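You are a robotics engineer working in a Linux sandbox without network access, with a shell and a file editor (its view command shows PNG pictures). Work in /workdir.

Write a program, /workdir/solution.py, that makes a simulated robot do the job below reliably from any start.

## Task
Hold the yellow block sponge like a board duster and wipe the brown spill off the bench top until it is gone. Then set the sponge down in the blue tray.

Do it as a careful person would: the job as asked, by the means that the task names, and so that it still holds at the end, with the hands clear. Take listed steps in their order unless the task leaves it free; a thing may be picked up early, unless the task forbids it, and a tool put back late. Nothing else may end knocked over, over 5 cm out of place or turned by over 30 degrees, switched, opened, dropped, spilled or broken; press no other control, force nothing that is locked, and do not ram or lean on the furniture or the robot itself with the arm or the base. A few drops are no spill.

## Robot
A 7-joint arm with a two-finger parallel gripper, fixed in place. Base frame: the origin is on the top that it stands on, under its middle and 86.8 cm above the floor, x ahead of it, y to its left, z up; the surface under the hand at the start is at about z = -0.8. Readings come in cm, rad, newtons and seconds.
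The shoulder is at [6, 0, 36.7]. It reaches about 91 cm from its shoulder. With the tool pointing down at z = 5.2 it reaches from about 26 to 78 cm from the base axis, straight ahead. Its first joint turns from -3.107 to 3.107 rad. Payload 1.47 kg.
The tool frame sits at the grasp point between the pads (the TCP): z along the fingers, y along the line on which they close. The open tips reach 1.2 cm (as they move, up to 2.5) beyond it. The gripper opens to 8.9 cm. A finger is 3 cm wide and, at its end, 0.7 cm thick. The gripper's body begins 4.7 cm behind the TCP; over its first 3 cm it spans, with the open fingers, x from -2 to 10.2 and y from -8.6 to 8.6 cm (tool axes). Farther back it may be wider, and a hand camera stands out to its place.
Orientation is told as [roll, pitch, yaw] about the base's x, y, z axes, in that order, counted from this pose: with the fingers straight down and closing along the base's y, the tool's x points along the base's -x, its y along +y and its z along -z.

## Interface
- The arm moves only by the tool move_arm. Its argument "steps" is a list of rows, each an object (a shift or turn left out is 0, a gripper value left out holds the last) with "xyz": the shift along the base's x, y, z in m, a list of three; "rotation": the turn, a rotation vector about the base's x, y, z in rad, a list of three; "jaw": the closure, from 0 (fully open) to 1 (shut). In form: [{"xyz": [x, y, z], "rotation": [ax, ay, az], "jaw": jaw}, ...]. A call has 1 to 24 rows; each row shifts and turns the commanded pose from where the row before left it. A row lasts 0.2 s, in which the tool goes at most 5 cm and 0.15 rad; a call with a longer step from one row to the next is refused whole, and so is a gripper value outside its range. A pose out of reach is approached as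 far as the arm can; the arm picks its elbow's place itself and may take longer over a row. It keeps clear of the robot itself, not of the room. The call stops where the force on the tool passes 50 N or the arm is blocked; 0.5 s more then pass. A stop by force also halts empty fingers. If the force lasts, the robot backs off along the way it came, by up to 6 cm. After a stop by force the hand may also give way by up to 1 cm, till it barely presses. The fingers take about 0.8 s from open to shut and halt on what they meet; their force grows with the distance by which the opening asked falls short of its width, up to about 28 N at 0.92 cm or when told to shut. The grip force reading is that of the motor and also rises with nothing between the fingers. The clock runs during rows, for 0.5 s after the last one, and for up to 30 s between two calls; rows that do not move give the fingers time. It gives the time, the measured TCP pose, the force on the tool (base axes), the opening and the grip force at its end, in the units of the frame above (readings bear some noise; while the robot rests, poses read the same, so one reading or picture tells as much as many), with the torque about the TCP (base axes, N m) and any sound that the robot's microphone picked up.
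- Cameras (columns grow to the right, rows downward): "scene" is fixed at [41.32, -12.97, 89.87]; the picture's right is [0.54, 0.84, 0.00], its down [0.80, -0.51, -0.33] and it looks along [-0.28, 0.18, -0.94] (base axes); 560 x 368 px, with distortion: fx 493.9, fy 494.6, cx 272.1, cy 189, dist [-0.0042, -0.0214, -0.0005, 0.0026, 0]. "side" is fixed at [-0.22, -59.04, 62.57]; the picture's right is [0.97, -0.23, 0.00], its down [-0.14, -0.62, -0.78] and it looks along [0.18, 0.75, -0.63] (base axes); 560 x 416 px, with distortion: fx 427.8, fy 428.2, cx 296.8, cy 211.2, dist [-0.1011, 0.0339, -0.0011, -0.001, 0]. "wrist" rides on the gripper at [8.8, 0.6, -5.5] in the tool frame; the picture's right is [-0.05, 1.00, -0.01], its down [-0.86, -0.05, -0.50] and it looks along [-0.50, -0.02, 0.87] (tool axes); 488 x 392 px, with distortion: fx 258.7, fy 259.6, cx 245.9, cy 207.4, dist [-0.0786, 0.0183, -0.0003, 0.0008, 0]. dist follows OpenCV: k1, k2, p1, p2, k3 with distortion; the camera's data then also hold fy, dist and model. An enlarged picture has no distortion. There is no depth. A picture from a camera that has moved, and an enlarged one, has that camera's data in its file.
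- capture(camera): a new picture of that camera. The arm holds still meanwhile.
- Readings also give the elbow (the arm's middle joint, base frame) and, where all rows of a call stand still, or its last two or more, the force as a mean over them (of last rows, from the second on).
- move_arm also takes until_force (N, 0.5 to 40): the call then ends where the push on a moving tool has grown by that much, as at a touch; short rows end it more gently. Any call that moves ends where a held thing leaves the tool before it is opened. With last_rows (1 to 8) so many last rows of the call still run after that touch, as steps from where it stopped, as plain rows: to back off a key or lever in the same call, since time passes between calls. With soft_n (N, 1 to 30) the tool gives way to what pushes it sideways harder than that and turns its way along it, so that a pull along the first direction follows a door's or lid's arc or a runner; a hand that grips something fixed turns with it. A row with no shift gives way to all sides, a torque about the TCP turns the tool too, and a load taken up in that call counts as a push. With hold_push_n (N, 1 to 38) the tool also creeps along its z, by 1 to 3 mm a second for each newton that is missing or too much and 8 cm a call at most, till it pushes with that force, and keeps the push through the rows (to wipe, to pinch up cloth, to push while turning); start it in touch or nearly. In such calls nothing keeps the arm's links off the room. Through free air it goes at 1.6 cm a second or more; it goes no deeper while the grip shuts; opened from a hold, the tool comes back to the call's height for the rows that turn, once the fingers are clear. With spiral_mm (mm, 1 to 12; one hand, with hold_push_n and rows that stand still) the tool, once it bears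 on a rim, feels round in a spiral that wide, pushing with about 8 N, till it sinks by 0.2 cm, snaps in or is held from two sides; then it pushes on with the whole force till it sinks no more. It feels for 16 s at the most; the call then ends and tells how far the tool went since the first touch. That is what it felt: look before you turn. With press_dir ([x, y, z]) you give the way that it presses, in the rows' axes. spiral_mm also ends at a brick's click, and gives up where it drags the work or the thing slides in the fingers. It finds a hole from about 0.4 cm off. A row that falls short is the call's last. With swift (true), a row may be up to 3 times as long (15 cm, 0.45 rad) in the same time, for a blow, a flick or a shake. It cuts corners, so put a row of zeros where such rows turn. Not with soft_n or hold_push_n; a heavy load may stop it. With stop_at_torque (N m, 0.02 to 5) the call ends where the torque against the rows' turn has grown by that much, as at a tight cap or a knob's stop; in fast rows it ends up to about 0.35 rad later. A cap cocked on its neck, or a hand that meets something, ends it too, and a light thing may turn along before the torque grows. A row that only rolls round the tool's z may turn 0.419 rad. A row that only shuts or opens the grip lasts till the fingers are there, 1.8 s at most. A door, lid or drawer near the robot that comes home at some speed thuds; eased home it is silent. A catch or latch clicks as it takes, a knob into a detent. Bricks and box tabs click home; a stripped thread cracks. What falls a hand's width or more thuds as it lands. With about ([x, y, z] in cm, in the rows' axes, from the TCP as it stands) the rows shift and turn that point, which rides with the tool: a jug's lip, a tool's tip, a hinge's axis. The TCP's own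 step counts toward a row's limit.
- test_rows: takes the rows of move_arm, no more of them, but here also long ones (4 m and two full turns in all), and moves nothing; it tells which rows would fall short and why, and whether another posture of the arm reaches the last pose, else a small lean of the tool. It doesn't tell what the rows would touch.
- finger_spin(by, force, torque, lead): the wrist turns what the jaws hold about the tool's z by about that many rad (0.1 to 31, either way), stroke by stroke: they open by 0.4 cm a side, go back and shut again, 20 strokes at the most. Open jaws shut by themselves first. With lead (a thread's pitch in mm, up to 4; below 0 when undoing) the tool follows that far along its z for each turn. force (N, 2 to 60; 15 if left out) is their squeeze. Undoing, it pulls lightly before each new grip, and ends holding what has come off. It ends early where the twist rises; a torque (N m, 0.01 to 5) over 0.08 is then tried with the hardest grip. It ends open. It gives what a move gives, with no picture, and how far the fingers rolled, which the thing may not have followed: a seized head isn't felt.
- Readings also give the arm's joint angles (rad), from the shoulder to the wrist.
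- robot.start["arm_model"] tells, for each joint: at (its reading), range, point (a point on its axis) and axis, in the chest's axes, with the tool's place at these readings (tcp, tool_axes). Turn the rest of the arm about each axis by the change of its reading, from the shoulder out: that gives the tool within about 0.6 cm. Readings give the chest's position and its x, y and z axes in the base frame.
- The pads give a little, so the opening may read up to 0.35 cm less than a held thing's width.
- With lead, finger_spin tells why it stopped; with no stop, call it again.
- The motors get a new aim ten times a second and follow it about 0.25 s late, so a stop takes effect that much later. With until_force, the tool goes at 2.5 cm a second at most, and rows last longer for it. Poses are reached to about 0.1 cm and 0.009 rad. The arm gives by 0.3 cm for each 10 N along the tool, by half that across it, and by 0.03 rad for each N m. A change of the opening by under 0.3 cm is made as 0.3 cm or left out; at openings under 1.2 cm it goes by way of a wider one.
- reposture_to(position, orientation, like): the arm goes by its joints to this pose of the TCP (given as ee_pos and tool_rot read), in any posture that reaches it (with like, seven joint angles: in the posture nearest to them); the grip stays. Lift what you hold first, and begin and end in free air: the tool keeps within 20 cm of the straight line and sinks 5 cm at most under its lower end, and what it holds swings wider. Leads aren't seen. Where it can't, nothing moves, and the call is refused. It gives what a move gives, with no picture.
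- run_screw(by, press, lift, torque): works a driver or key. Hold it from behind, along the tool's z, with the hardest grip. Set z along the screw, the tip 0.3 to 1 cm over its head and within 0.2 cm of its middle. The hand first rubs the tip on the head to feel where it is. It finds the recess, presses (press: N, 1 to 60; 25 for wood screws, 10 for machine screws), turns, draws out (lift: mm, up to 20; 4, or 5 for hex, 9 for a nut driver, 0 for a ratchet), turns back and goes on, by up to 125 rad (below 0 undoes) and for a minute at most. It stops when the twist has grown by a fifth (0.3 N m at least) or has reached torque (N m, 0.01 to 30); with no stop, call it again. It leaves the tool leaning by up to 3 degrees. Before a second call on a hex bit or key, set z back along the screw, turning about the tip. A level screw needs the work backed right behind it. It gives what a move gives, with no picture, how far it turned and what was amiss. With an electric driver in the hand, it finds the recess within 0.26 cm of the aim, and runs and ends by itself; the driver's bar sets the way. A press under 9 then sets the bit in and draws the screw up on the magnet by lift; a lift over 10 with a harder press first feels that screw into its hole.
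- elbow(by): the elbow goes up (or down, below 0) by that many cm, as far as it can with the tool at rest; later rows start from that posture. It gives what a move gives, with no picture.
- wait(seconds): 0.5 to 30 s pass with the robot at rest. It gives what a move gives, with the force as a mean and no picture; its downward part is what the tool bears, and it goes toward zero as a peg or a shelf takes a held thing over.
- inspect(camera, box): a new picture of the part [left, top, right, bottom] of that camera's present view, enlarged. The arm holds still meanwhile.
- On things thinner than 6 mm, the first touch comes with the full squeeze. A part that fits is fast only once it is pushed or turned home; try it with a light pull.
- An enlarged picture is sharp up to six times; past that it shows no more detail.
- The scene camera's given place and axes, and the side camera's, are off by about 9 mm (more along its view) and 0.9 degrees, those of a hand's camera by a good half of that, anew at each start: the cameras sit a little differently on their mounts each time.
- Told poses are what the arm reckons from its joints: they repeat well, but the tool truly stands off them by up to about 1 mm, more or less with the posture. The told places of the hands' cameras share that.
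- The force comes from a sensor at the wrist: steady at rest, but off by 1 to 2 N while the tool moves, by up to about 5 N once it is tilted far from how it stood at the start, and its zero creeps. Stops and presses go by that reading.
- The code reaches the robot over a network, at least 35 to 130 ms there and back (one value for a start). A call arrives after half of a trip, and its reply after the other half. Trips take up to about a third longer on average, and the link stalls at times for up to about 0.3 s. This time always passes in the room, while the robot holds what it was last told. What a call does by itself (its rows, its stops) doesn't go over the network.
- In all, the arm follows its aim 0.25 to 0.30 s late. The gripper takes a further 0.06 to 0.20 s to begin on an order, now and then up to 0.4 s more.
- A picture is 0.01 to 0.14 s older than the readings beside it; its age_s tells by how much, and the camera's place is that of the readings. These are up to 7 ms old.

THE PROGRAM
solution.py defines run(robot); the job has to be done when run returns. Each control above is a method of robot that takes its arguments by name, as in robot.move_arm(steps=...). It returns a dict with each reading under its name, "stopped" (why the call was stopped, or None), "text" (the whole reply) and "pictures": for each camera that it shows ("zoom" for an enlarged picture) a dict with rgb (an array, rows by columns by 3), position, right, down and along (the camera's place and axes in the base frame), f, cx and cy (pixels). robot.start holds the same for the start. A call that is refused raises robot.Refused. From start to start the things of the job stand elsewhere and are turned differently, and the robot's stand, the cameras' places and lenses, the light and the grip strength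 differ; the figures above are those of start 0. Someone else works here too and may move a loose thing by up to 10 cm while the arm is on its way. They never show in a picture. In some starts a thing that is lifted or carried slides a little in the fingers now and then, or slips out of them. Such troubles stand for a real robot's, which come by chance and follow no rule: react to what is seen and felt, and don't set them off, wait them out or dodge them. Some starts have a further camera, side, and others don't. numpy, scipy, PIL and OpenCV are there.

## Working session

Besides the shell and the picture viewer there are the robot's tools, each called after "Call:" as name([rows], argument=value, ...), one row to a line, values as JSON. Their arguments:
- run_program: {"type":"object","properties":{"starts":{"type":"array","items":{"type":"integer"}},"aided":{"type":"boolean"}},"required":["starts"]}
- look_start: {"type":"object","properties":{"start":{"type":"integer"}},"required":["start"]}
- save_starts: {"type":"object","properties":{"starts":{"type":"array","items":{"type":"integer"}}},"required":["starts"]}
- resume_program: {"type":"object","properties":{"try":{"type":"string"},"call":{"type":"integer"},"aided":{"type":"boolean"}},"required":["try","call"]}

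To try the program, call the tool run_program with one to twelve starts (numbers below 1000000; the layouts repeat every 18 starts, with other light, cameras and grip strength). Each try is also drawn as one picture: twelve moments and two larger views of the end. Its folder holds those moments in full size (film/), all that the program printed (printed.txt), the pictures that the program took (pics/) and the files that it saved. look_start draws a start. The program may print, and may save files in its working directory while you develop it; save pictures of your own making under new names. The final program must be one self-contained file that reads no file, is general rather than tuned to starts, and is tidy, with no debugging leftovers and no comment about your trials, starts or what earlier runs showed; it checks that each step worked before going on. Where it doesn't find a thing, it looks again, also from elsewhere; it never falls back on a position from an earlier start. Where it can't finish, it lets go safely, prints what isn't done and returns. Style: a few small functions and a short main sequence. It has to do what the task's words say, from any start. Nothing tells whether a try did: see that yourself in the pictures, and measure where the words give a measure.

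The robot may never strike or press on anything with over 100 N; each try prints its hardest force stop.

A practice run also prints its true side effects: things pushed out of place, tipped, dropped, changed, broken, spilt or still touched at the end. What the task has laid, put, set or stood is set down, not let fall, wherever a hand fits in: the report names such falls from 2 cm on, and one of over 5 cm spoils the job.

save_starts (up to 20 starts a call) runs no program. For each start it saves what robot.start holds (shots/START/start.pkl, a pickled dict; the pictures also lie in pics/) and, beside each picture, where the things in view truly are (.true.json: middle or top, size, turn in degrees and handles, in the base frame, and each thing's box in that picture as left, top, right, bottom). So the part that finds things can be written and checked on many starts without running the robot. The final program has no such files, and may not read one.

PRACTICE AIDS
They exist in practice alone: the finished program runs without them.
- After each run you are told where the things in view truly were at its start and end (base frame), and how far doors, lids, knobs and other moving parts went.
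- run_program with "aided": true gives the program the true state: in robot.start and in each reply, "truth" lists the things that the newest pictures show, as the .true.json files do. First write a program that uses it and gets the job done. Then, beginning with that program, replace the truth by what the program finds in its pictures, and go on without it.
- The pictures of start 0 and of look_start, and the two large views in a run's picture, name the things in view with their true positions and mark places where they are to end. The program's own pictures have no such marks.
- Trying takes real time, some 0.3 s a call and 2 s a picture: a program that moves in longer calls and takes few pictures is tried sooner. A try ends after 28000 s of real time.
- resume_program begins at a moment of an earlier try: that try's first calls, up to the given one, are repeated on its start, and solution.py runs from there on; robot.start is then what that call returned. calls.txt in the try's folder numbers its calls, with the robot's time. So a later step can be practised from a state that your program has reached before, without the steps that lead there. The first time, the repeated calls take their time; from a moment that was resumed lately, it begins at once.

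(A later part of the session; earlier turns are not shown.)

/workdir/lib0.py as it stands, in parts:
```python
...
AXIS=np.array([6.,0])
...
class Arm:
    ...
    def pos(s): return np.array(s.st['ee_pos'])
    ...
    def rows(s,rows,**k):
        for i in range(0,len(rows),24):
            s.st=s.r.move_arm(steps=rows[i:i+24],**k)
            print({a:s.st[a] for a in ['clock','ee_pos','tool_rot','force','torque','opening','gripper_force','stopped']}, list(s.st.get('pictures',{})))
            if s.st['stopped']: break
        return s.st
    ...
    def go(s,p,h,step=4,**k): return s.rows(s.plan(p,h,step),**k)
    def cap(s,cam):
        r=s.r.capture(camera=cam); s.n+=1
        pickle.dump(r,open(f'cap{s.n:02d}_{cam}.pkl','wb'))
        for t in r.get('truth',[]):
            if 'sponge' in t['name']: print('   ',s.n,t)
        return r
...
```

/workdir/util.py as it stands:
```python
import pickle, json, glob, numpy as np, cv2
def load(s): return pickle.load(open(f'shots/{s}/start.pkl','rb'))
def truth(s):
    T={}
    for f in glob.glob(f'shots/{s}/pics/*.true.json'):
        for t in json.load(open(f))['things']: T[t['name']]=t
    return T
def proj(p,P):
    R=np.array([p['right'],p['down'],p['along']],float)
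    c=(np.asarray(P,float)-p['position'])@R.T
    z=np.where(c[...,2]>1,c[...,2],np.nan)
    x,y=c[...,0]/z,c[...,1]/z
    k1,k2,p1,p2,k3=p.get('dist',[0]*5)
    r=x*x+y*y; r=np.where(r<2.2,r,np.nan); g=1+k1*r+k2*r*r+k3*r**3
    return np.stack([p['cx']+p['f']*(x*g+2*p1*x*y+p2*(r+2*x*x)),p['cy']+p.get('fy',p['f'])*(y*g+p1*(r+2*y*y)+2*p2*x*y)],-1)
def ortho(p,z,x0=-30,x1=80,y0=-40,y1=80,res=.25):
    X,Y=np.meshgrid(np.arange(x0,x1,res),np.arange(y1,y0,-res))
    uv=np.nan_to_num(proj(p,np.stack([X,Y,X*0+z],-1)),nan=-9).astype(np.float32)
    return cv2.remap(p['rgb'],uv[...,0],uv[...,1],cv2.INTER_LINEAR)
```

Call:
run_program(starts=[14], aided=true)

```text
start 14: the program ran to its end; ended at 38 s after 33 calls; force stops 0; side effects: sponge is still touched; picture: runs/002_start14/film.png
truly, at the start (base frame, cm): cleaning sponge middle [5.6, 31.5, 1.2]; blue strap tray top [48.8, 57.7, 0.1], turned -53.0 degrees; strap tray middle [48.8, 57.7, 1.7], turned -53.0 degrees; suede brush middle [25.8, 15.8, 1.4], turned 111.0 degrees
truly, at the end (base frame, cm): cleaning sponge middle [22.0, 31.4, 9.6]; blue strap tray top [48.8, 57.7, 0.1], turned -53.0 degrees; suede brush middle [25.8, 15.8, 1.4], turned 111.0 degrees; cleaner spray trigger middle [-4.7, 45.0, 17.7], turned to -0.0 degrees (shut 0.0, open 20.0); cleaner spray middle [-7.5, 46.2, 10.9], turned 157.0 degrees; polishing cloth middle [-1.2, 4.9, -0.2], its own corners [[13.0, 7.3, -0.2], [-3.0, 18.8, -0.1], [-14.7, 2.8, -0.2], [1.3, -8.8, -0.2]], 100% lying open; dull buckle middle [5.5, 64.2, 0.5], turned 147.0 degrees; strap tray middle [48.8, 57.7, 1.7], turned -53.0 degrees; dull buckle middle [7.2, 69.9, 0.5], turned -176.0 degrees; dull buckle tray middle [2.0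, 68.3, 1.7], turned 164.0 degrees; dull buckle middle [-3.1, 66.7, 0.5], turned 142.0 degrees
truly, parts that move: cleaner spray trigger turns from 0 (shut) to 20 (open) degrees: -0 at the start, -0 to -0 on the way, -0 at the end; proofer spray trigger turns from 0 (shut) to 20 (open) degrees: -0 at the start, -0 to -0 on the way, -0 at the end; blow station valve button slides from 0 (shut) to 5 (open) mm: -0 at the start, -0 to -0 on the way, -0 at the end; buckle finisher power switch turns from 0 (shut) to 90 (open) degrees: -0 at the start, -0 to -0 on the way, -0 at the end; buckle finisher timer dial turns from 0 (shut) to 180 (open) degrees: -0 at the start, -0 to -0 on the way, -0 at the end
], [0.0, 1.0, 0.0], [0.0, 0.0, 1.0]]
stopped in row 11: the force on the tool changed by as much as was asked; the commanded pose now lies on the row's line, as far along as the tool got
{'clock': 30.6, 'ee_pos': [21.2, 42.21, 2.9], 'tool_rot': [0.0, 0.005, -2.48], 'force': [-0.2, -0.6, 3.7], 'torque': [0.0, -0.03, 0.0], 'opening': 4.31, 'gripper_force': 7.2, 'stopped': None} []
clock: 30.6
ee_pos: [21.2, 42.21, 2.9]
tool_rot: [0.0, 0.005, -2.48]
force: [-0.2, -0.6, 3.7]
mean force: [-0.02, -0.56, 3.15]
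torque: [0.0, -0.03, 0.0]
opening: 4.31
gripper_force: 7.2
joint angles: [0.654, 0.672, 0.485, 2.232, -0.813, 0.412, 1.152]
elbow: [21.91, 15.3, 56.71]
joints allow a turn about the tool's z of: [3.142, -4.363]
chest position: [-0.02, -0.0, 36.7]
chest axes: [[1.0, 0.0, 0.0], [0.0, 1.0, 0.0], [0.0, 0.0, 1.0]]
    9 {'name': 'cleaning sponge', 'centre': [21.2, 42.2, 1.2], 'corners': [[19.6, 37.3, 1.3], [26.3, 42.5, 1.3], [22.8, 47.2, 1.3], [16.0, 42.0, 1.3]], 'top_z': 2.7}
{'clock': 34.9, 'ee_pos': [30.87, 29.66, 2.68], 'tool_rot': [-0.006, 0.0, -2.473], 'force': [-2.1, 2.4, 5.5], 'torque': [0.05, 0.0, 0.0], 'opening': 4.31, 'gripper_force': 7.5, 'stopped': None} []
clock: 34.9
ee_pos: [30.87, 29.66, 2.68]
tool_rot: [-0.006, 0.0, -2.473]
force: [-2.1, 2.4, 5.5]
torque: [0.05, 0.0, 0.0]
opening: 4.31
gripper_force: 7.5
joint angles: [0.321, 0.56, 0.405, 2.44, -0.867, 0.271, 0.848]
elbow: [24.0, 8.2, 59.01]
joints allow a turn about the tool's z of: [3.665, -4.189]
chest position: [-0.02, -0.0, 36.7]
chest axes: [[1.0, 0.0, 0.0001], [0.0, 1.0, 0.0], [-0.0001, 0.0, 1.0]]
    10 {'name': 'cleaning sponge', 'centre': [30.8, 29.8, 1.2], 'corners': [[29.2, 24.9, 1.2], [35.9, 30.1, 1.2], [32.3, 34.7, -0.1], [25.6, 29.5, -0.1]], 'top_z': 2.7}
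{'clock': 36.2, 'ee_pos': [31.01, 29.3, 11.58], 'tool_rot': [0.007, -0.004, -2.477], 'force': [-0.2, -0.1, -0.3], 'torque': [0.02, -0.02, 0.0], 'opening': 4.25, 'gripper_force': 5.7, 'stopped': None} []
{'clock': 37.6, 'ee_pos': [21.98, 31.36, 11.68], 'tool_rot': [0.0, -0.003, -2.476], 'force': [0.1, 0.1, -0.3], 'torque': [-0.02, 0.0, 0.0], 'opening': 4.25, 'gripper_force': 5.9, 'stopped': None} []
    11 {'name': 'cleaning sponge', 'centre': [22.0, 31.4, 9.6], 'corners': [[20.5, 26.4, 8.4], [27.1, 31.6, 8.3], [23.4, 36.3, 8.3], [16.8, 31.2, 8.4]], 'top_z': 11.2}
    12 {'name': 'cleaning sponge', 'centre': [22.0, 31.4, 9.6], 'corners': [[20.5, 26.4, 8.4], [27.1, 31.6, 8.3], [23.4, 36.3, 8.3], [16.8, 31.2, 8.4]], 'top_z': 11.2}
```

```bash
cd /workdir; d=runs/002_start14; ls $d $d/pics; tail -n +2 $d/printed.txt | head -58 | grep -v -e ^chest -e ^elbow -e '^joint a' | cut -c1-330 | tr -d "'"; cat > mont.py <<'E'
import sys,cv2,numpy as np,os
out,cols,sc=sys.argv[1],int(sys.argv[2]),float(sys.argv[3]); fs=sys.argv[4:]
W,H=int(490*sc),int(394*sc); ims=[]
for f in fs:
    im=cv2.imread(f); k=min(W/im.shape[1],H/im.shape[0]); im=cv2.resize(im,None,fx=k,fy=k,interpolation=cv2.INTER_AREA)[:H,:W]
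    c=np.zeros((H,W,3),np.uint8); c[:im.shape[0],:im.shape[1]]=im
    p=f.split('/'); cv2.putText(c,(p[1].split('_')[-1][5:]+' ' if len(p)>2 else '')+p[-1][:-4],(3,14),0,.45,(0,0,255),1); ims.append(c)
while len(ims)%cols: ims.append(ims[0]*0)
cv2.imwrite(out,np.vstack([np.hstack(ims[i:i+cols]) for i in range(0,len(ims),cols)]))
E
python3 mont.py pics/a.png 4 0.9 $d/pics/*.png
```

```text
runs/002_start14:
calls.txt
cap01_wrist.pkl
cap02_wrist.pkl
cap03_wrist.pkl
cap04_wrist.pkl
cap05_wrist.pkl
cap06_wrist.pkl
cap07_side.pkl
cap08_wrist.pkl
cap09_wrist.pkl
cap10_wrist.pkl
cap11_wrist.pkl
cap12_side.pkl
film
film.png
pics
printed.txt
solution.py

runs/002_start14/pics:
000_scene.json
000_scene.png
000_side.json
000_side.png
000_wrist.json
000_wrist.png
004_wrist.json
004_wrist.png
006_wrist.json
006_wrist.png
008_wrist.json
008_wrist.png
014_wrist.json
014_wrist.png
021_wrist.json
021_wrist.png
023_wrist.json
023_wrist.png
024_side.json
024_side.png
027_wrist.json
027_wrist.png
032_wrist.json
032_wrist.png
034_wrist.json
034_wrist.png
038_wrist.json
038_wrist.png
039_side.json
039_side.png
[26.72954069 35.01835466]
{clock: 1.2, ee_pos: [57.54, 28.13, 30.04], tool_rot: [0.001, 0.0, -0.003], force: [-0.1, 0.0, -0.1], torque: [-0.01, -0.01, 0.0], opening: 8.87, gripper_force: 0.0, stopped: None} []
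{clock: 5.4, ee_pos: [20.48, 30.08, 19.87], tool_rot: [0.002, -0.004, -2.484], force: [0.3, 0.1, 0.1], torque: [-0.01, 0.05, 0.01], opening: 8.87, gripper_force: 0.0, stopped: None} []
    1 {name: cleaning sponge, centre: [5.6, 31.5, 1.2], corners: [[3.9, 26.5, 1.3], [10.8, 31.9, 1.3], [7.3, 36.5, 1.3], [0.4, 31.1, 1.3]], top_z: 2.7}
{clock: 7.2, ee_pos: [5.48, 31.53, 14.07], tool_rot: [0.002, 0.005, -2.473], force: [0.1, 0.1, 0.0], torque: [0.0, 0.02, 0.0], opening: 8.87, gripper_force: 0.0, stopped: None} []
    2 {name: cleaning sponge, centre: [5.6, 31.5, 1.2], corners: [[3.9, 26.5, 1.3], [10.8, 31.9, 1.3], [7.3, 36.5, 1.3], [0.4, 31.1, 1.3]], top_z: 2.7}
{clock: 8.9, ee_pos: [5.69, 31.44, 4.99], tool_rot: [-0.005, -0.007, -2.473], force: [0.3, -0.2, 0.1], torque: [0.04, 0.05, 0.0], opening: 8.87, gripper_force: 0.1, stopped: None} []
    3 {name: cleaning sponge, centre: [5.6, 31.5, 1.2], corners: [[3.9, 26.5, 1.3], [10.8, 31.9, 1.3], [7.3, 36.5, 1.3], [0.4, 31.1, 1.3]], top_z: 2.7}
{stopped: None, text: "would fall short: row 2, 3, 4, 5 (row 2: the arm would meet the robots body; short by 2.7 cm and 0.0 rad; no clear posture reaches the last pose from here)", would fall short: "row 2, 3, 4, 5 (row 2: the arm would meet the robots body; short by 2.7 cm and 0.0 rad; no clear posture reaches the last 
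{clock: 10.1, ee_pos: [5.6, 31.54, 2.53], tool_rot: [-0.005, 0.003, -2.482], force: [-0.1, -0.2, 0.0], torque: [0.01, -0.01, 0.0], opening: 8.87, gripper_force: 0.0, stopped: None} []
{clock: 12.8, ee_pos: [5.59, 31.54, 0.9], tool_rot: [0.004, 0.002, -2.482], force: [0.6, -0.7, 1.5], torque: [0.04, 0.05, 0.01], opening: 8.87, gripper_force: 0.0, stopped: "stopped in row 10: the force on the tool changed by as much as was asked; the commanded pose now lies on the rows line, as far along as the
clock: 12.8
ee_pos: [5.59, 31.54, 0.9]
tool_rot: [0.004, 0.002, -2.482]
force: [0.6, -0.7, 1.5]
torque: [0.04, 0.05, 0.01]
opening: 8.87
gripper_force: 0.0
joints allow a turn about the tools z of: [1.571, -3.491]
stopped in row 10: the force on the tool changed by as much as was asked; the commanded pose now lies on the rows line, as far along as the tool got
bench -0.29999999999999993
{clock: 13.6, ee_pos: [5.57, 31.53, 2.79], tool_rot: [0.004, 0.002, -2.473], force: [0.1, 0.0, -0.2], torque: [0.0, 0.02, -0.01], opening: 8.87, gripper_force: 0.0, stopped: None} []
    4 {name: cleaning sponge, centre: [5.6, 31.5, 1.2], corners: [[3.9, 26.5, 1.3], [10.8, 31.9, 1.3], [7.3, 36.5, 1.3], [0.4, 31.1, 1.3]], top_z: 2.7}
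{clock: 15.3, ee_pos: [5.58, 31.55, 2.77], tool_rot: [0.004, 0.002, -2.473], force: [0.1, 0.0, -0.2], torque: [0.0, 0.02, -0.01], opening: 6.2, gripper_force: 0.1, stopped: None} []
{clock: 16.7, ee_pos: [5.58, 31.55, 2.79], tool_rot: [0.004, 0.003, -2.473], force: [0.3, -0.1, 0.7], torque: [-0.01, 0.02, -0.01], opening: 5.77, gripper_force: 2.0, stopped: None} []
{clock: 18.1, ee_pos: [5.58, 31.55, 2.84], tool_rot: [0.004, 0.003, -2.473], force: [0.1, 0.2, 1.7], torque: [-0.03, 0.01, 0.0], opening: 5.33, gripper_force: 4.0, stopped: None} []
{clock: 20.1, ee_pos: [5.57, 31.56, 2.86], tool_rot: [0.004, 0.003, -2.473], force: [0.1, 0.0, 2.5], torque: [-0.01, 0.01, 0.0], opening: 4.84, gripper_force: 5.9, stopped: None} []
{clock: 21.5, ee_pos: [5.57, 31.57, 2.86], tool_rot: [0.004, 0.005, -2.473], force: [-0.1, -0.1, 3.9], torque: [-0.02, -0.01, -0.01], opening: 4.31, gripper_force: 7.5, stopped: None} []
    5 {name: cleaning sponge, centre: [5.5, 31.6, 1.2], corners: [[4.0, 26.6, 1.3], [10.7, 31.9, 1.3], [7.1, 36.5, 1.3], [0.4, 31.2, 1.3]], top_z: 2.7}
{clock: 22.7, ee_pos: [5.61, 31.4, 8.62], tool_rot: [0.0, -0.002, -2.482], force: [-0.2, -0.1, -0.2], torque: [0.02, -0.01, 0.0], opening: 4.28, gripper_force: 6.4, stopped: None} []
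    6 {name: cleaning sponge, centre: [5.6, 31.4, 6.6], corners: [[4.1, 26.5, 5.4], [10.7, 31.6, 5.3], [7.0, 36.4, 5.3], [0.4, 31.3, 5.4]], top_z: 8.2}
    7 {name: cleaning sponge, centre: [5.6, 31.4, 6.6], corners: [[4.1, 26.5, 5.3], [10.7, 31.6, 5.3], [7.0, 36.4, 5.3], [0.4, 31.3, 5.4]], top_z: 8.2}
{clock: 24.5, ee_pos: [22.04, 31.32, 11.69], tool_rot: [-0.004, -0.006, -2.478], force: [0.0, 0.0, -0.4], torque: [0.01, -0.01, -0.01], opening: 4.25, gripper_force: 6.4, stopped: None} []
    8 {name: cleaning sponge, centre: [22.0, 31.3, 9.6], corners: [[20.5, 26.4, 8.4], [27.1, 31.6, 9.7], [23.5, 36.3, 8.4], [16.8, 31.1, 8.4]], top_z: 11.3}
{clock: 26.2, ee_pos: [21.19, 42.15, 4.69], tool_rot: [0.0, 0.003, -2.472], force: [-0.1, -0.2, 0.1], torque: [0.03, -0.02, 0.0], opening: 4.25, gripper_force: 6.1, stopped: None} []
{clock: 28.9, ee_pos: [21.23, 42.21, 3.08], tool_rot: [0.0, 0.003, -2.48], force: [-0.2, -0.5, 1.9], torque: [0.0, 0.0, 0.0], opening: 4.28, gripper_force: 6.7, stopped: "stopped in row 11: the force on the tool changed by as much as was asked; the commanded pose now lies on the rows line, as far along as the to
clock: 28.9
ee_pos: [21.23, 42.21, 3.08]
tool_rot: [0.0, 0.003, -2.48]
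force: [-0.2, -0.5, 1.9]
torque: [0.0, 0.0, 0.0]
opening: 4.28
gripper_force: 6.7
joints allow a turn about the tools z of: [3.142, -4.363]
stopped in row 11: the force on the tool changed by as much as was asked; the commanded pose now lies on the rows line, as far along as the tool got
{clock: 30.6, ee_pos: [21.2, 42.21, 2.9], tool_rot: [0.0, 0.005, -2.48], force: [-0.2, -0.6, 3.7], torque: [0.0, -0.03, 0.0], opening: 4.31, gripper_force: 7.2, stopped: None} []
clock: 30.6
ee_pos: [21.2, 42.21, 2.9]
tool_rot: [0.0, 0.005, -2.48]
force: [-0.2, -0.6, 3.7]
```

View /workdir/pics/a.png

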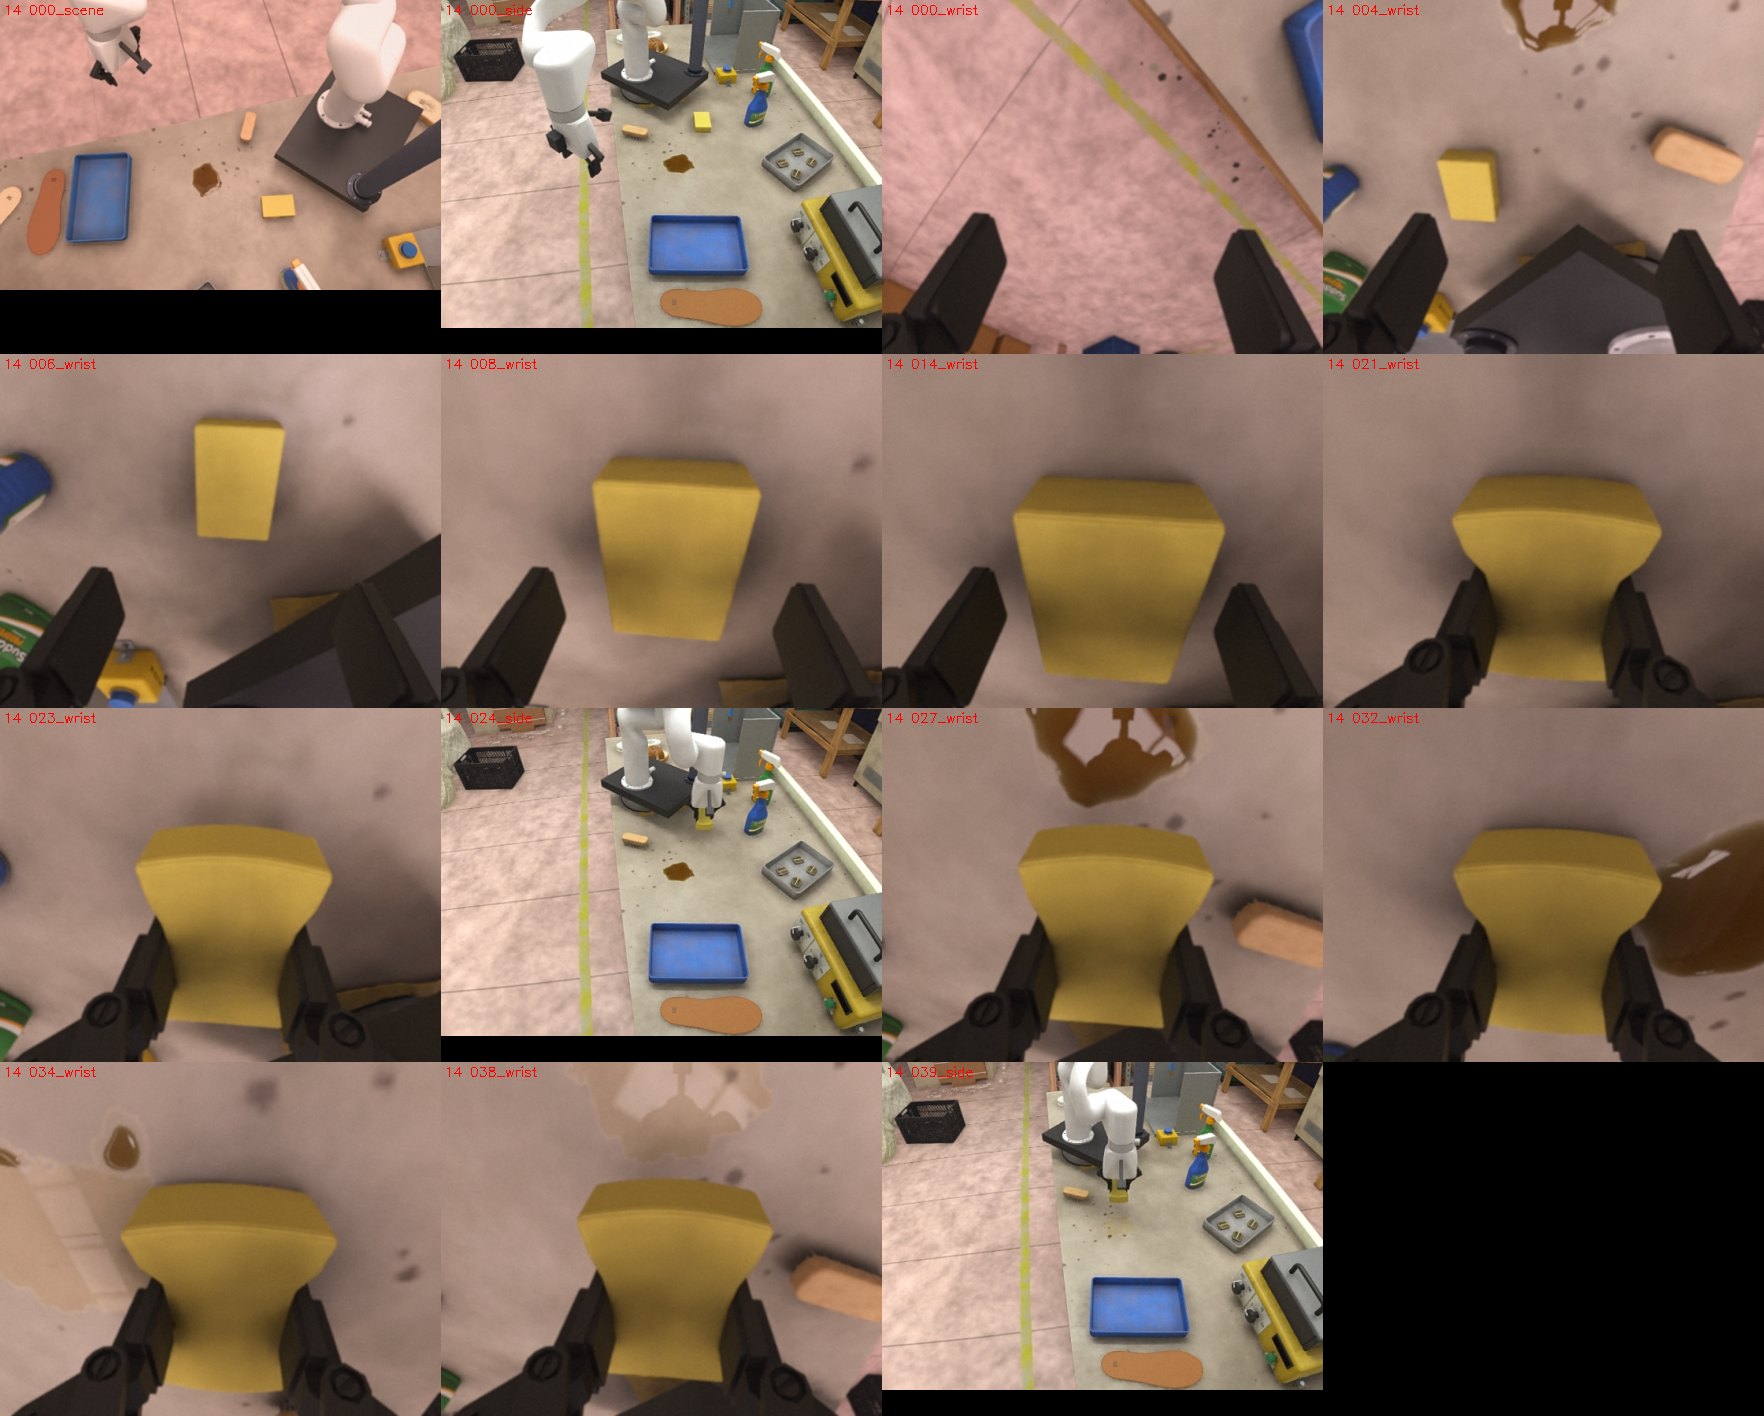

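```bash
cd /workdir; tail -5 runs/002_start14/calls.txt | cut -c1-200; cat lib0.py > solution.py; cat >> solution.py <<'E'
def run(robot):
    a=Arm(robot); h=a.head; bz=-.3; spill=np.array([27.3,35.5])
    u=np.array([np.cos(h),np.sin(h)]); v=np.array([-u[1],u[0]])
    def view():
        a.go([*a.pos[:2],bz+12],h)
        a.go([*spill-2*u,bz+18],h); a.cap('wrist')
        a.go([*spill+2*u+11*v,bz+14],h); a.cap('wrist')
    view()
    robot.wait(seconds=30); a.cap('wrist')
    for o in [0,2.5,-2.5,2.5,-2.5]:
        a.go([*spill+6*v+o*u,bz+4.5],h)
        a.go([*a.pos[:2],bz+2],h,step=.3,until_force=3)
        a.rows([{}]*3,hold_push_n=6)
        a.go([*spill-6*v+o*u,a.pos[2]],h,step=1,hold_push_n=6)
        view()
    robot.wait(seconds=30); a.cap('wrist')
E
```

```text
29 35.0 s capture
30 36.2 s move_arm
31 37.6 s move_arm
32 37.6 s capture
33 37.7 s capture
```

Call:
resume_program(try="002_start14", call=33, aided=true)

```text
start 14: the program ran to its end; ended at 165 s after 54 calls; force stops 0; side effects: sponge is still touched; picture: runs/003_start14/film.png
truly, at the start (base frame, cm): cleaning sponge middle [5.6, 31.5, 1.2]; blue strap tray top [48.8, 57.7, 0.1], turned -53.0 degrees; strap tray middle [48.8, 57.7, 1.7], turned -53.0 degrees; suede brush middle [25.8, 15.8, 1.4], turned 111.0 degrees
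truly, at the end (base frame, cm): cleaning sponge middle [22.2, 45.4, 11.7]; blue strap tray top [48.8, 57.7, 0.1], turned -53.0 degrees; cleaner spray trigger middle [-4.7, 45.0, 17.7], turned to -0.0 degrees (shut 0.0, open 20.0); dull buckle middle [5.5, 64.2, 0.5], turned 147.0 degrees; cleaner spray middle [-7.5, 46.2, 10.9], turned 157.0 degrees; dull buckle middle [7.2, 69.9, 0.5], turned -176.0 degrees; strap tray middle [48.8, 57.7, 1.7], turned -53.0 degrees; suede brush middle [25.8, 15.8, 1.4], turned 111.0 degrees; dull buckle tray middle [2.0, 68.3, 1.7], turned 164.0 degrees; buckle finisher power switch middle [29.5, 77.0, 5.2], turned to -0.0 degrees (shut 0.0, open 90.0); dull buckle middle [-3.1, 66.7, 0.5], turned 142.0 degrees; dull buckle middle [-1.4, 72.4, 0.5], turned 176.0 degrees; buckle finisher timer dial middle [35.1, 83.3, 5.2], turned to -0.0 degrees (shut 0.0, open 180.0)
truly, parts that move: cleaner spray trigger turns from 0 (shut) to 20 (open) degrees: -0 at the start, -0 to -0 on the way, -0 at the end; proofer spray trigger turns from 0 (shut) to 20 (open) degrees: -0 at the start, -0 to -0 on the way, -0 at the end; blow station valve button slides from 0 (shut) to 5 (open) mm: -0 at the start, -0 to -0 on the way, -0 at the end; buckle finisher power switch turns from 0 (shut) to 90 (open) degrees: -0 at the start, -0 to -0 on the way, -0 at the end; buckle finisher timer dial turns from 0 (shut) to 180 (open) degrees: -0 at the start, -0 to -0 on the way, -0 at the end
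 [20.7, 34.1, 14.4]], 'top_z': 17.3}
{'clock': 120.8, 'ee_pos': [22.07, 45.49, 13.81], 'tool_rot': [-0.007, -0.002, -2.477], 'force': [-0.4, 0.1, -0.2], 'torque': [-0.01, -0.06, 0.0], 'opening': 4.25, 'gripper_force': 5.6, 'stopped': None} []
    11 {'name': 'cleaning sponge', 'centre': [22.1, 45.5, 11.8], 'corners': [[20.6, 40.6, 10.5], [27.2, 45.8, 11.9], [23.5, 50.5, 10.5], [16.9, 45.3, 10.6]], 'top_z': 13.4}
{'clock': 122.2, 'ee_pos': [21.56, 38.61, 4.18], 'tool_rot': [0.002, -0.002, -2.476], 'force': [-0.1, 0.3, -0.1], 'torque': [-0.04, -0.01, 0.01], 'opening': 4.25, 'gripper_force': 6.0, 'stopped': None} []
{'clock': 124.0, 'ee_pos': [21.67, 38.68, 3.07], 'tool_rot': [0.004, 0.007, -2.477], 'force': [-0.2, 0.0, 1.4], 'torque': [-0.03, -0.03, 0.0], 'opening': 4.28, 'gripper_force': 6.7, 'stopped': "stopped in row 7: the force on the tool changed by as much as was asked; the commanded pose now lies on the row's line, as far along as the tool got"} []
{'clock': 125.3, 'ee_pos': [21.6, 38.68, 2.88], 'tool_rot': [0.004, 0.007, -2.475], 'force': [0.2, -0.1, 3.2], 'torque': [-0.02, -0.05, 0.0], 'opening': 4.28, 'gripper_force': 6.4, 'stopped': None} []
{'clock': 128.5, 'ee_pos': [28.84, 29.39, 2.63], 'tool_rot': [-0.005, 0.002, -2.473], 'force': [-2.9, 2.9, 5.7], 'torque': [0.07, -0.01, 0.0], 'opening': 4.31, 'gripper_force': 7.3, 'stopped': None} []
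{'clock': 130.5, 'ee_pos': [29.04, 29.1, 11.41], 'tool_rot': [0.002, -0.009, -2.482], 'force': [-0.4, -0.1, -0.3], 'torque': [0.01, -0.05, -0.01], 'opening': 4.25, 'gripper_force': 6.2, 'stopped': None} []
{'clock': 131.8, 'ee_pos': [25.62, 34.34, 17.69], 'tool_rot': [0.002, 0.004, -2.472], 'force': [0.0, 0.0, -0.3], 'torque': [0.01, -0.01, 0.0], 'opening': 4.25, 'gripper_force': 6.5, 'stopped': None} []
    12 {'name': 'cleaning sponge', 'centre': [25.6, 34.4, 15.7], 'corners': [[24.2, 29.4, 14.4], [30.8, 34.6, 14.4], [27.1, 39.3, 14.4], [20.5, 34.1, 14.4]], 'top_z': 17.3}
{'clock': 134.1, 'ee_pos': [22.22, 45.34, 13.71], 'tool_rot': [0.002, 0.0, -2.48], 'force': [-0.3, -0.2, -0.4], 'torque': [0.03, -0.05, 0.0], 'opening': 4.25, 'gripper_force': 6.1, 'stopped': None} []
    13 {'name': 'cleaning sponge', 'centre': [22.2, 45.4, 11.7], 'corners': [[20.8, 40.4, 10.5], [27.4, 45.6, 10.4], [23.7, 50.3, 10.4], [17.1, 45.2, 10.5]], 'top_z': 13.3}
    14 {'name': 'cleaning sponge', 'centre': [22.2, 45.4, 11.7], 'corners': [[20.8, 40.4, 10.4], [27.4, 45.6, 10.4], [23.7, 50.3, 10.4], [17.1, 45.2, 10.5]], 'top_z': 13.3}
```

```bash
cd /workdir; d=runs/003_start14; python3 mont.py pics/a.png 5 0.7 $(ls $d/pics/*wrist.png | tail -14)
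```

```text
(no output)
```

View /workdir/pics/a.png

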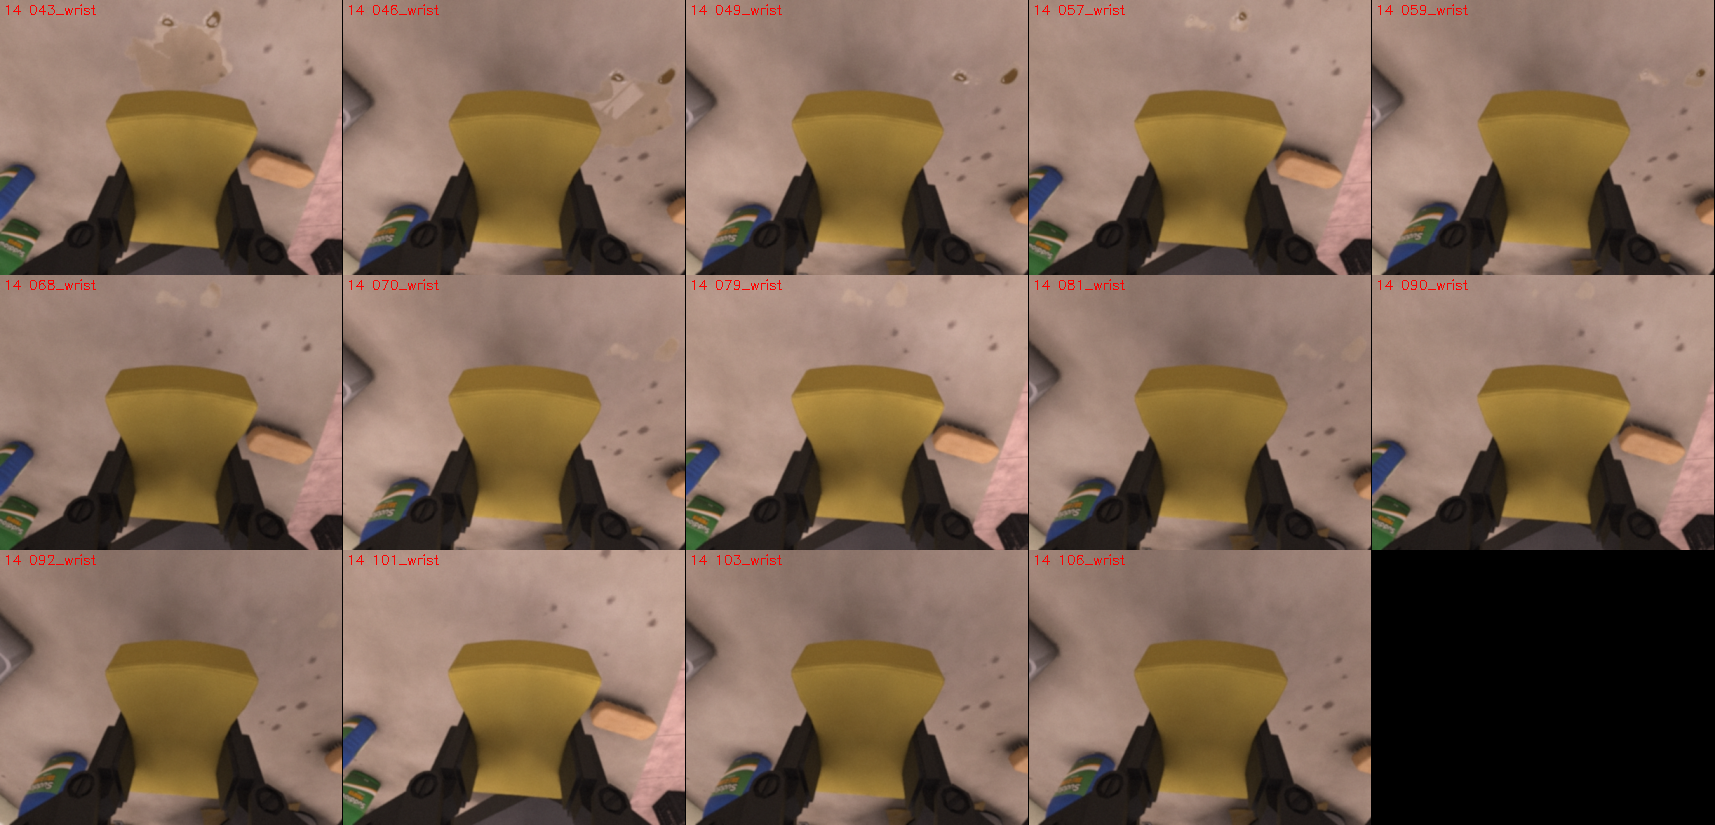

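```bash
cd /workdir; cat lib0.py > solution.py; cat >> solution.py <<'E'
import re
def run(robot):
    a=Arm(robot)
    a.go([35,5,30],0.2); a.cap('wrist'); a.cap('scene')
    for jaw in [0,.54]:
      a.rows([dict(jaw=jaw)])
      for th in [-75,-60,-45,-20,0,30,60,75,90,105,120]:
        out=[]
        for rel in [-135,-90,-45,0,45,90,135]:
            t=np.radians(th); d=np.array([np.cos(t),np.sin(t)]); h=t+np.radians(rel)
            p=AXIS+40*d
            mid=AXIS+38*np.array([np.cos(t/2),np.sin(t/2)])
            rows=[dict(xyz=[*((mid-a.pos[:2])/100),0],rotation=[0,0,(h-a.head)/2]),dict(xyz=[*((p-mid)/100),0],rotation=[0,0,(h-a.head)/2]),dict(xyz=[0,0,((0.3 if jaw==0 else 2.2)-a.pos[2])/100])]+[dict(xyz=[*(-d*.012),0])]*21
            r=robot.test_rows(steps=rows)['text']
            m=re.search(r'row (\d+).*?: (.*?);',r)
            out.append(f"{rel}:{40-1.2*(int(m[1])-4):.0f}({m[2][-12:]})" if m else f'{rel}:ok')
        print(jaw,th,' '.join(out))
E
```

```text
(no output)
```

Call:
run_program(starts=[0], aided=true)

```text
start 0: the program ran to its end; ended at 17 s after 159 calls; force stops 0; side effects: none; picture: runs/004_start0/film.png
truly, at the start (base frame, cm): cleaning sponge middle [44.2, 13.2, 0.7]; blue strap tray top [14.6, -18.0, -0.4], turned 51.0 degrees; suede brush middle [35.3, 19.1, 0.9], turned -74.0 degrees; polishing cloth middle [52.3, 39.4, -0.7], its own corners [[38.1, 37.8, -0.7], [53.4, 25.4, -0.6], [65.9, 40.8, -0.7], [50.6, 53.2, -0.7]], 100% lying open; cleaner spray trigger middle [52.8, -0.4, 17.2], turned to -0.0 degrees (shut 0.0, open 20.0); proofer spray trigger middle [66.3, 12.4, 17.2], turned to -0.0 degrees (shut 0.0, open 20.0)
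truly, at the end (base frame, cm): cleaning sponge middle [44.2, 13.2, 0.7]; blue strap tray top [14.6, -18.0, -0.4], turned 51.0 degrees; cleaner spray trigger middle [52.8, -0.4, 17.2], turned to -0.0 degrees (shut 0.0, open 20.0); cleaner spray middle [55.2, -2.2, 10.5], turned -36.0 degrees; suede brush middle [35.3, 19.1, 0.9], turned -74.0 degrees; proofer spray trigger middle [66.3, 12.4, 17.2], turned to -0.0 degrees (shut 0.0, open 20.0); dull buckle middle [42.4, -20.9, 0.1], turned -26.0 degrees; proofer spray middle [69.1, 11.2, 10.5], turned -24.0 degrees; strap tray middle [14.6, -18.0, 1.2], turned 51.0 degrees; dull buckle tray middle [46.4, -24.6, 1.2], turned -9.0 degrees; dull buckle middle [51.3, -22.3, 0.1], turned -32.0 degrees; dull buckle middle [41.5, -26.8, 0.1], turned 11.0 degrees
truly, parts that move: cleaner spray trigger turns from 0 (shut) to 20 (open) degrees: -0 at the start, -0 to -0 on the way, -0 at the end; proofer spray trigger turns from 0 (shut) to 20 (open) degrees: -0 at the start, -0 to -0 on the way, -0 at the end
ody) -90:26(robot's body) -45:27(robot's body) 0:26(robot's body) 45:29(robot's body) 90:26(robot's body) 135:30(robot's body)
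0 75 -135:28(robot's body) -90:32(robot's body) -45:28(robot's body) 0:29(robot's body) 45:28(robot's body) 90:32(robot's body) 135:29(robot's body)
0 90 -135:30(robot's body) -90:30(robot's body) -45:29(robot's body) 0:28(robot's body) 45:29(robot's body) 90:30(robot's body) 135:30(robot's body)
0 105 -135:30(robot's body) -90:32(robot's body) -45:29(robot's body) 0:29(robot's body) 45:32(robot's body) 90:32(robot's body) 135:33(robot's body)
0 120 -135:41(robot's body) -90:41(robot's body) -45:41(robot's body) 0:41(robot's body) 45:41(robot's body) 90:41(robot's body) 135:41(robot's body)
{'clock': 12.1, 'ee_pos': [35.07, 5.02, 29.97], 'tool_rot': [0.0, 0.004, -2.943], 'force': [0.0, 0.1, -0.2], 'torque': [-0.01, 0.0, 0.0], 'opening': 4.1, 'gripper_force': 0.0, 'stopped': None} []
0.54 -75 -135:21(robot's body) -90:21(robot's body) -45:20(robot's body) 0:20(robot's body) 45:20(robot's body) 90:21(robot's body) 135:20(robot's body)
0.54 -60 -135:20(robot's body) -90:23(robot's body) -45:20(robot's body) 0:21(robot's body) 45:20(robot's body) 90:23(robot's body) 135:20(robot's body)
0.54 -45 -135:21(robot's body) -90:20(robot's body) -45:20(robot's body) 0:18(robot's body) 45:20(robot's body) 90:20(robot's body) 135:20(robot's body)
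0.54 -20 -135:20(robot's body) -90:16(robot's body) -45:16(robot's body) 0:ok 45:ok 90:16(robot's body) 135:16(robot's body)
0.54 0 -135:16(robot's body) -90:ok -45:ok 0:ok 45:ok 90:ok 135:18(robot's body)
0.54 30 -135:18(robot's body) -90:18(robot's body) -45:16(robot's body) 0:16(robot's body) 45:18(robot's body) 90:18(robot's body) 135:22(robot's body)
0.54 60 -135:28(robot's body) -90:24(robot's body) -45:27(robot's body) 0:26(robot's body) 45:28(robot's body) 90:26(robot's body) 135:30(robot's body)
0.54 75 -135:28(robot's body) -90:30(robot's body) -45:28(robot's body) 0:29(robot's body) 45:27(robot's body) 90:30(robot's body) 135:29(robot's body)
0.54 90 -135:30(robot's body) -90:29(robot's body) -45:28(robot's body) 0:28(robot's body) 45:28(robot's body) 90:29(robot's body) 135:30(robot's body)
0.54 105 -135:29(robot's body) -90:30(robot's body) -45:28(robot's body) 0:29(robot's body) 45:29(robot's body) 90:30(robot's body) 135:33(robot's body)
0.54 120 -135:41(robot's body) -90:41(robot's body) -45:41(robot's body) 0:41(robot's body) 45:41(robot's body) 90:41(robot's body) 135:41(robot's body)
```

Call:
save_starts(starts=[18,19,20,21,22,23,24,25,26,27,28,29,30,31,32,33,34,35,36,54])

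```text
shots/18: start.pkl, pics/000_scene.true.json, pics/000_wrist.true.json, pics/000_side.true.json
shots/19: start.pkl, pics/000_scene.true.json, pics/000_wrist.true.json, pics/000_side.true.json
shots/20: start.pkl, pics/000_scene.true.json, pics/000_wrist.true.json, pics/000_side.true.json
shots/21: start.pkl, pics/000_scene.true.json, pics/000_wrist.true.json, pics/000_side.true.json
shots/22: start.pkl, pics/000_scene.true.json, pics/000_wrist.true.json, pics/000_side.true.json
shots/23: start.pkl, pics/000_scene.true.json, pics/000_wrist.true.json, pics/000_side.true.json
shots/24: start.pkl, pics/000_scene.true.json, pics/000_wrist.true.json, pics/000_side.true.json
shots/25: start.pkl, pics/000_scene.true.json, pics/000_wrist.true.json, pics/000_side.true.json
shots/26: start.pkl, pics/000_scene.true.json, pics/000_wrist.true.json, pics/000_side.true.json
shots/27: start.pkl, pics/000_scene.true.json, pics/000_wrist.true.json, pics/000_side.true.json
shots/28: start.pkl, pics/000_scene.true.json, pics/000_wrist.true.json, pics/000_side.true.json
shots/29: start.pkl, pics/000_scene.true.json, pics/000_wrist.true.json, pics/000_side.true.json
shots/30: start.pkl, pics/000_scene.true.json, pics/000_wrist.true.json, pics/000_side.true.json
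shots/31: start.pkl, pics/000_scene.true.json, pics/000_wrist.true.json, pics/000_side.true.json
shots/32: start.pkl, pics/000_scene.true.json, pics/000_wrist.true.json, pics/000_side.true.json
shots/33: start.pkl, pics/000_scene.true.json, pics/000_wrist.true.json, pics/000_side.true.json
shots/34: start.pkl, pics/000_scene.true.json, pics/000_wrist.true.json, pics/000_side.true.json
shots/35: start.pkl, pics/000_scene.true.json, pics/000_wrist.true.json, pics/000_side.true.json
shots/36: start.pkl, pics/000_scene.true.json, pics/000_wrist.true.json, pics/000_side.true.json
shots/54: start.pkl, pics/000_scene.true.json, pics/000_wrist.true.json, pics/000_side.true.json
```

```bash
cd /workdir; grep '^0 ' runs/004_start0/printed.txt | sed "s/(robot's body)//g" | head -7; python3 -c "
from util import *
for s in list(range(18,37))+[54]:
    T=truth(s); d=load(s)
    sp=T['cleaning sponge']; c=np.array(sp['corners']); e=c[1]-c[0]
    tr=T.get('blue strap tray',{})
    print(s,'sp',sp['centre'],np.degrees(np.arctan2(e[1],e[0])).round(),'tray',tr.get('top'),tr.get('yaw'),'br',T.get('suede brush',{}).get('centre'),'bot',T.get('cleaner spray trigger',{}).get('centre'), d['ee_pos'],len(d['pictures']))
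"; python3 mont.py pics/a.png 5 0.7 $(for s in $(seq 18 36) 54; do echo shots/$s/pics/000_scene.png; done)
```

```text
0 -75 -135:21 -90:23 -45:20 0:20 45:20 90:23 135:20
0 -60 -135:21 -90:24 -45:20 0:21 45:20 90:24 135:20
0 -45 -135:21 -90:21 -45:20 0:18 45:20 90:21 135:20
0 -20 -135:20 -90:18 -45:18 0:ok 45:ok 90:18 135:18
0 0 -135:18 -90:17 -45:ok 0:ok 45:ok 90:18 135:18
0 30 -135:20 -90:18 -45:16 0:16 45:20 90:18 135:22
0 60 -135:29 -90:26 -45:27 0:26 45:29 90:26 135:30
18 sp [44.2, 13.2, 0.7] -145.0 tray [14.6, -18.0, -0.4] 51.0 br [35.3, 19.1, 0.9] bot None [49.24, 20.73, 23.56] 3
19 sp [19.9, 24.0, 0.9] -4.0 tray [60.1, 17.6, -0.2] 118.0 br [23.1, 3.6, 1.1] bot [25.4, 43.7, 17.4] [35.35, 11.29, 26.47] 3
20 sp [0.4, 31.7, 0.9] 39.0 tray [28.8, 58.4, -0.2] 32.0 br None bot None [56.05, 31.18, 21.15] 3
21 sp [6.8, 30.8, 1.3] 39.0 tray [39.8, 57.0, 0.2] 169.0 br [17.7, 23.5, 1.5] bot None [49.77, 18.49, 24.71] 3
22 sp [3.1, 34.6, 1.1] 41.0 tray [41.0, 58.0, 0.0] -95.0 br [16.5, 26.2, 1.3] bot None [27.44, 43.81, 23.48] 3
23 sp [7.5, 28.6, 0.8] 29.0 tray [43.4, 54.4, -0.3] -97.0 br [24.0, 10.9, 1.0] bot [2.0, 45.6, 17.4] [23.54, 28.84, 25.68] 3
24 sp [0.8, 31.2, 0.5] 34.0 tray [34.4, 51.7, -0.6] -57.0 br [10.4, 23.0, 0.7] bot None [36.3, 14.54, 23.82] 3
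25 sp [22.0, 23.7, 0.7] -5.0 tray [57.1, 23.4, -0.4] -16.0 br None bot [24.5, 42.5, 17.2] [15.03, 42.24, 30.92] 3
26 sp [0.2, 32.3, 1.0] 41.0 tray [38.0, 55.3, -0.1] -128.0 br [19.3, 19.4, 1.2] bot None [7.82, 46.37, 22.29] 3
27 sp [8.3, 32.7, 1.2] 28.0 tray [35.9, 59.2, 0.0] -86.0 br [23.6, 24.3, 1.3] bot None [48.96, 12.88, 24.14] 3
28 sp [11.2, 33.3, 0.5] 28.0 tray [47.2, 53.1, -0.6] -165.0 br [25.6, 19.8, 0.7] bot [-1.3, 59.2, 17.0] [23.12, 46.61, 31.58] 3
29 sp [0.8, 34.4, 0.8] 39.0 tray [28.0, 60.7, -0.3] 50.0 br [19.9, 26.5, 1.0] bot [-19.7, 47.3, 17.3] [18.79, 36.99, 24.11] 3
30 sp [2.7, 34.9, 0.5] 38.0 tray [45.1, 49.8, -0.6] 44.0 br [22.4, 16.4, 0.7] bot [-14.9, 51.6, 17.0] [11.03, 34.1, 24.71] 3
31 sp [5.0, 28.2, 1.1] 35.0 tray [51.0, 39.5, 0.0] -160.0 br [23.1, 16.4, 1.3] bot [0.0, 49.2, 17.6] [10.92, 47.88, 30.91] 3
32 sp [5.6, 31.5, 1.2] 38.0 tray [48.8, 57.7, 0.1] -53.0 br [25.8, 15.8, 1.4] bot [-4.7, 45.0, 17.7] [25.24, 31.4, 26.04] 3
33 sp [2.4, 29.3, 0.9] 39.0 tray [50.0, 45.9, -0.2] 45.0 br [22.8, 13.7, 1.1] bot None [38.34, 31.42, 23.53] 3
34 sp [7.7, 35.3, 0.8] 37.0 tray [41.9, 58.3, -0.4] -125.0 br [25.9, 18.9, 0.9] bot [-3.0, 52.3, 17.3] [30.99, 38.91, 22.03] 3
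35 sp [-0.9, 32.0, 1.1] 39.0 tray [26.2, 62.4, 0.0] 70.0 br [12.7, 28.4, 1.3] bot [-17.6, 54.3, 17.6] [-10.8, 41.49, 27.97] 3
36 sp [44.2, 13.2, 0.7] -145.0 tray [14.6, -18.0, -0.4] 51.0 br [35.3, 19.1, 0.9] bot [52.8, -0.4, 17.2] [43.96, 30.33, 30.54] 3
54 sp [44.2, 13.2, 0.7] -145.0 tray [14.6, -18.0, -0.4] 51.0 br [35.3, 19.1, 0.9] bot [52.6, -0.7, 17.2] [50.63, -0.35, 21.73] 3
```

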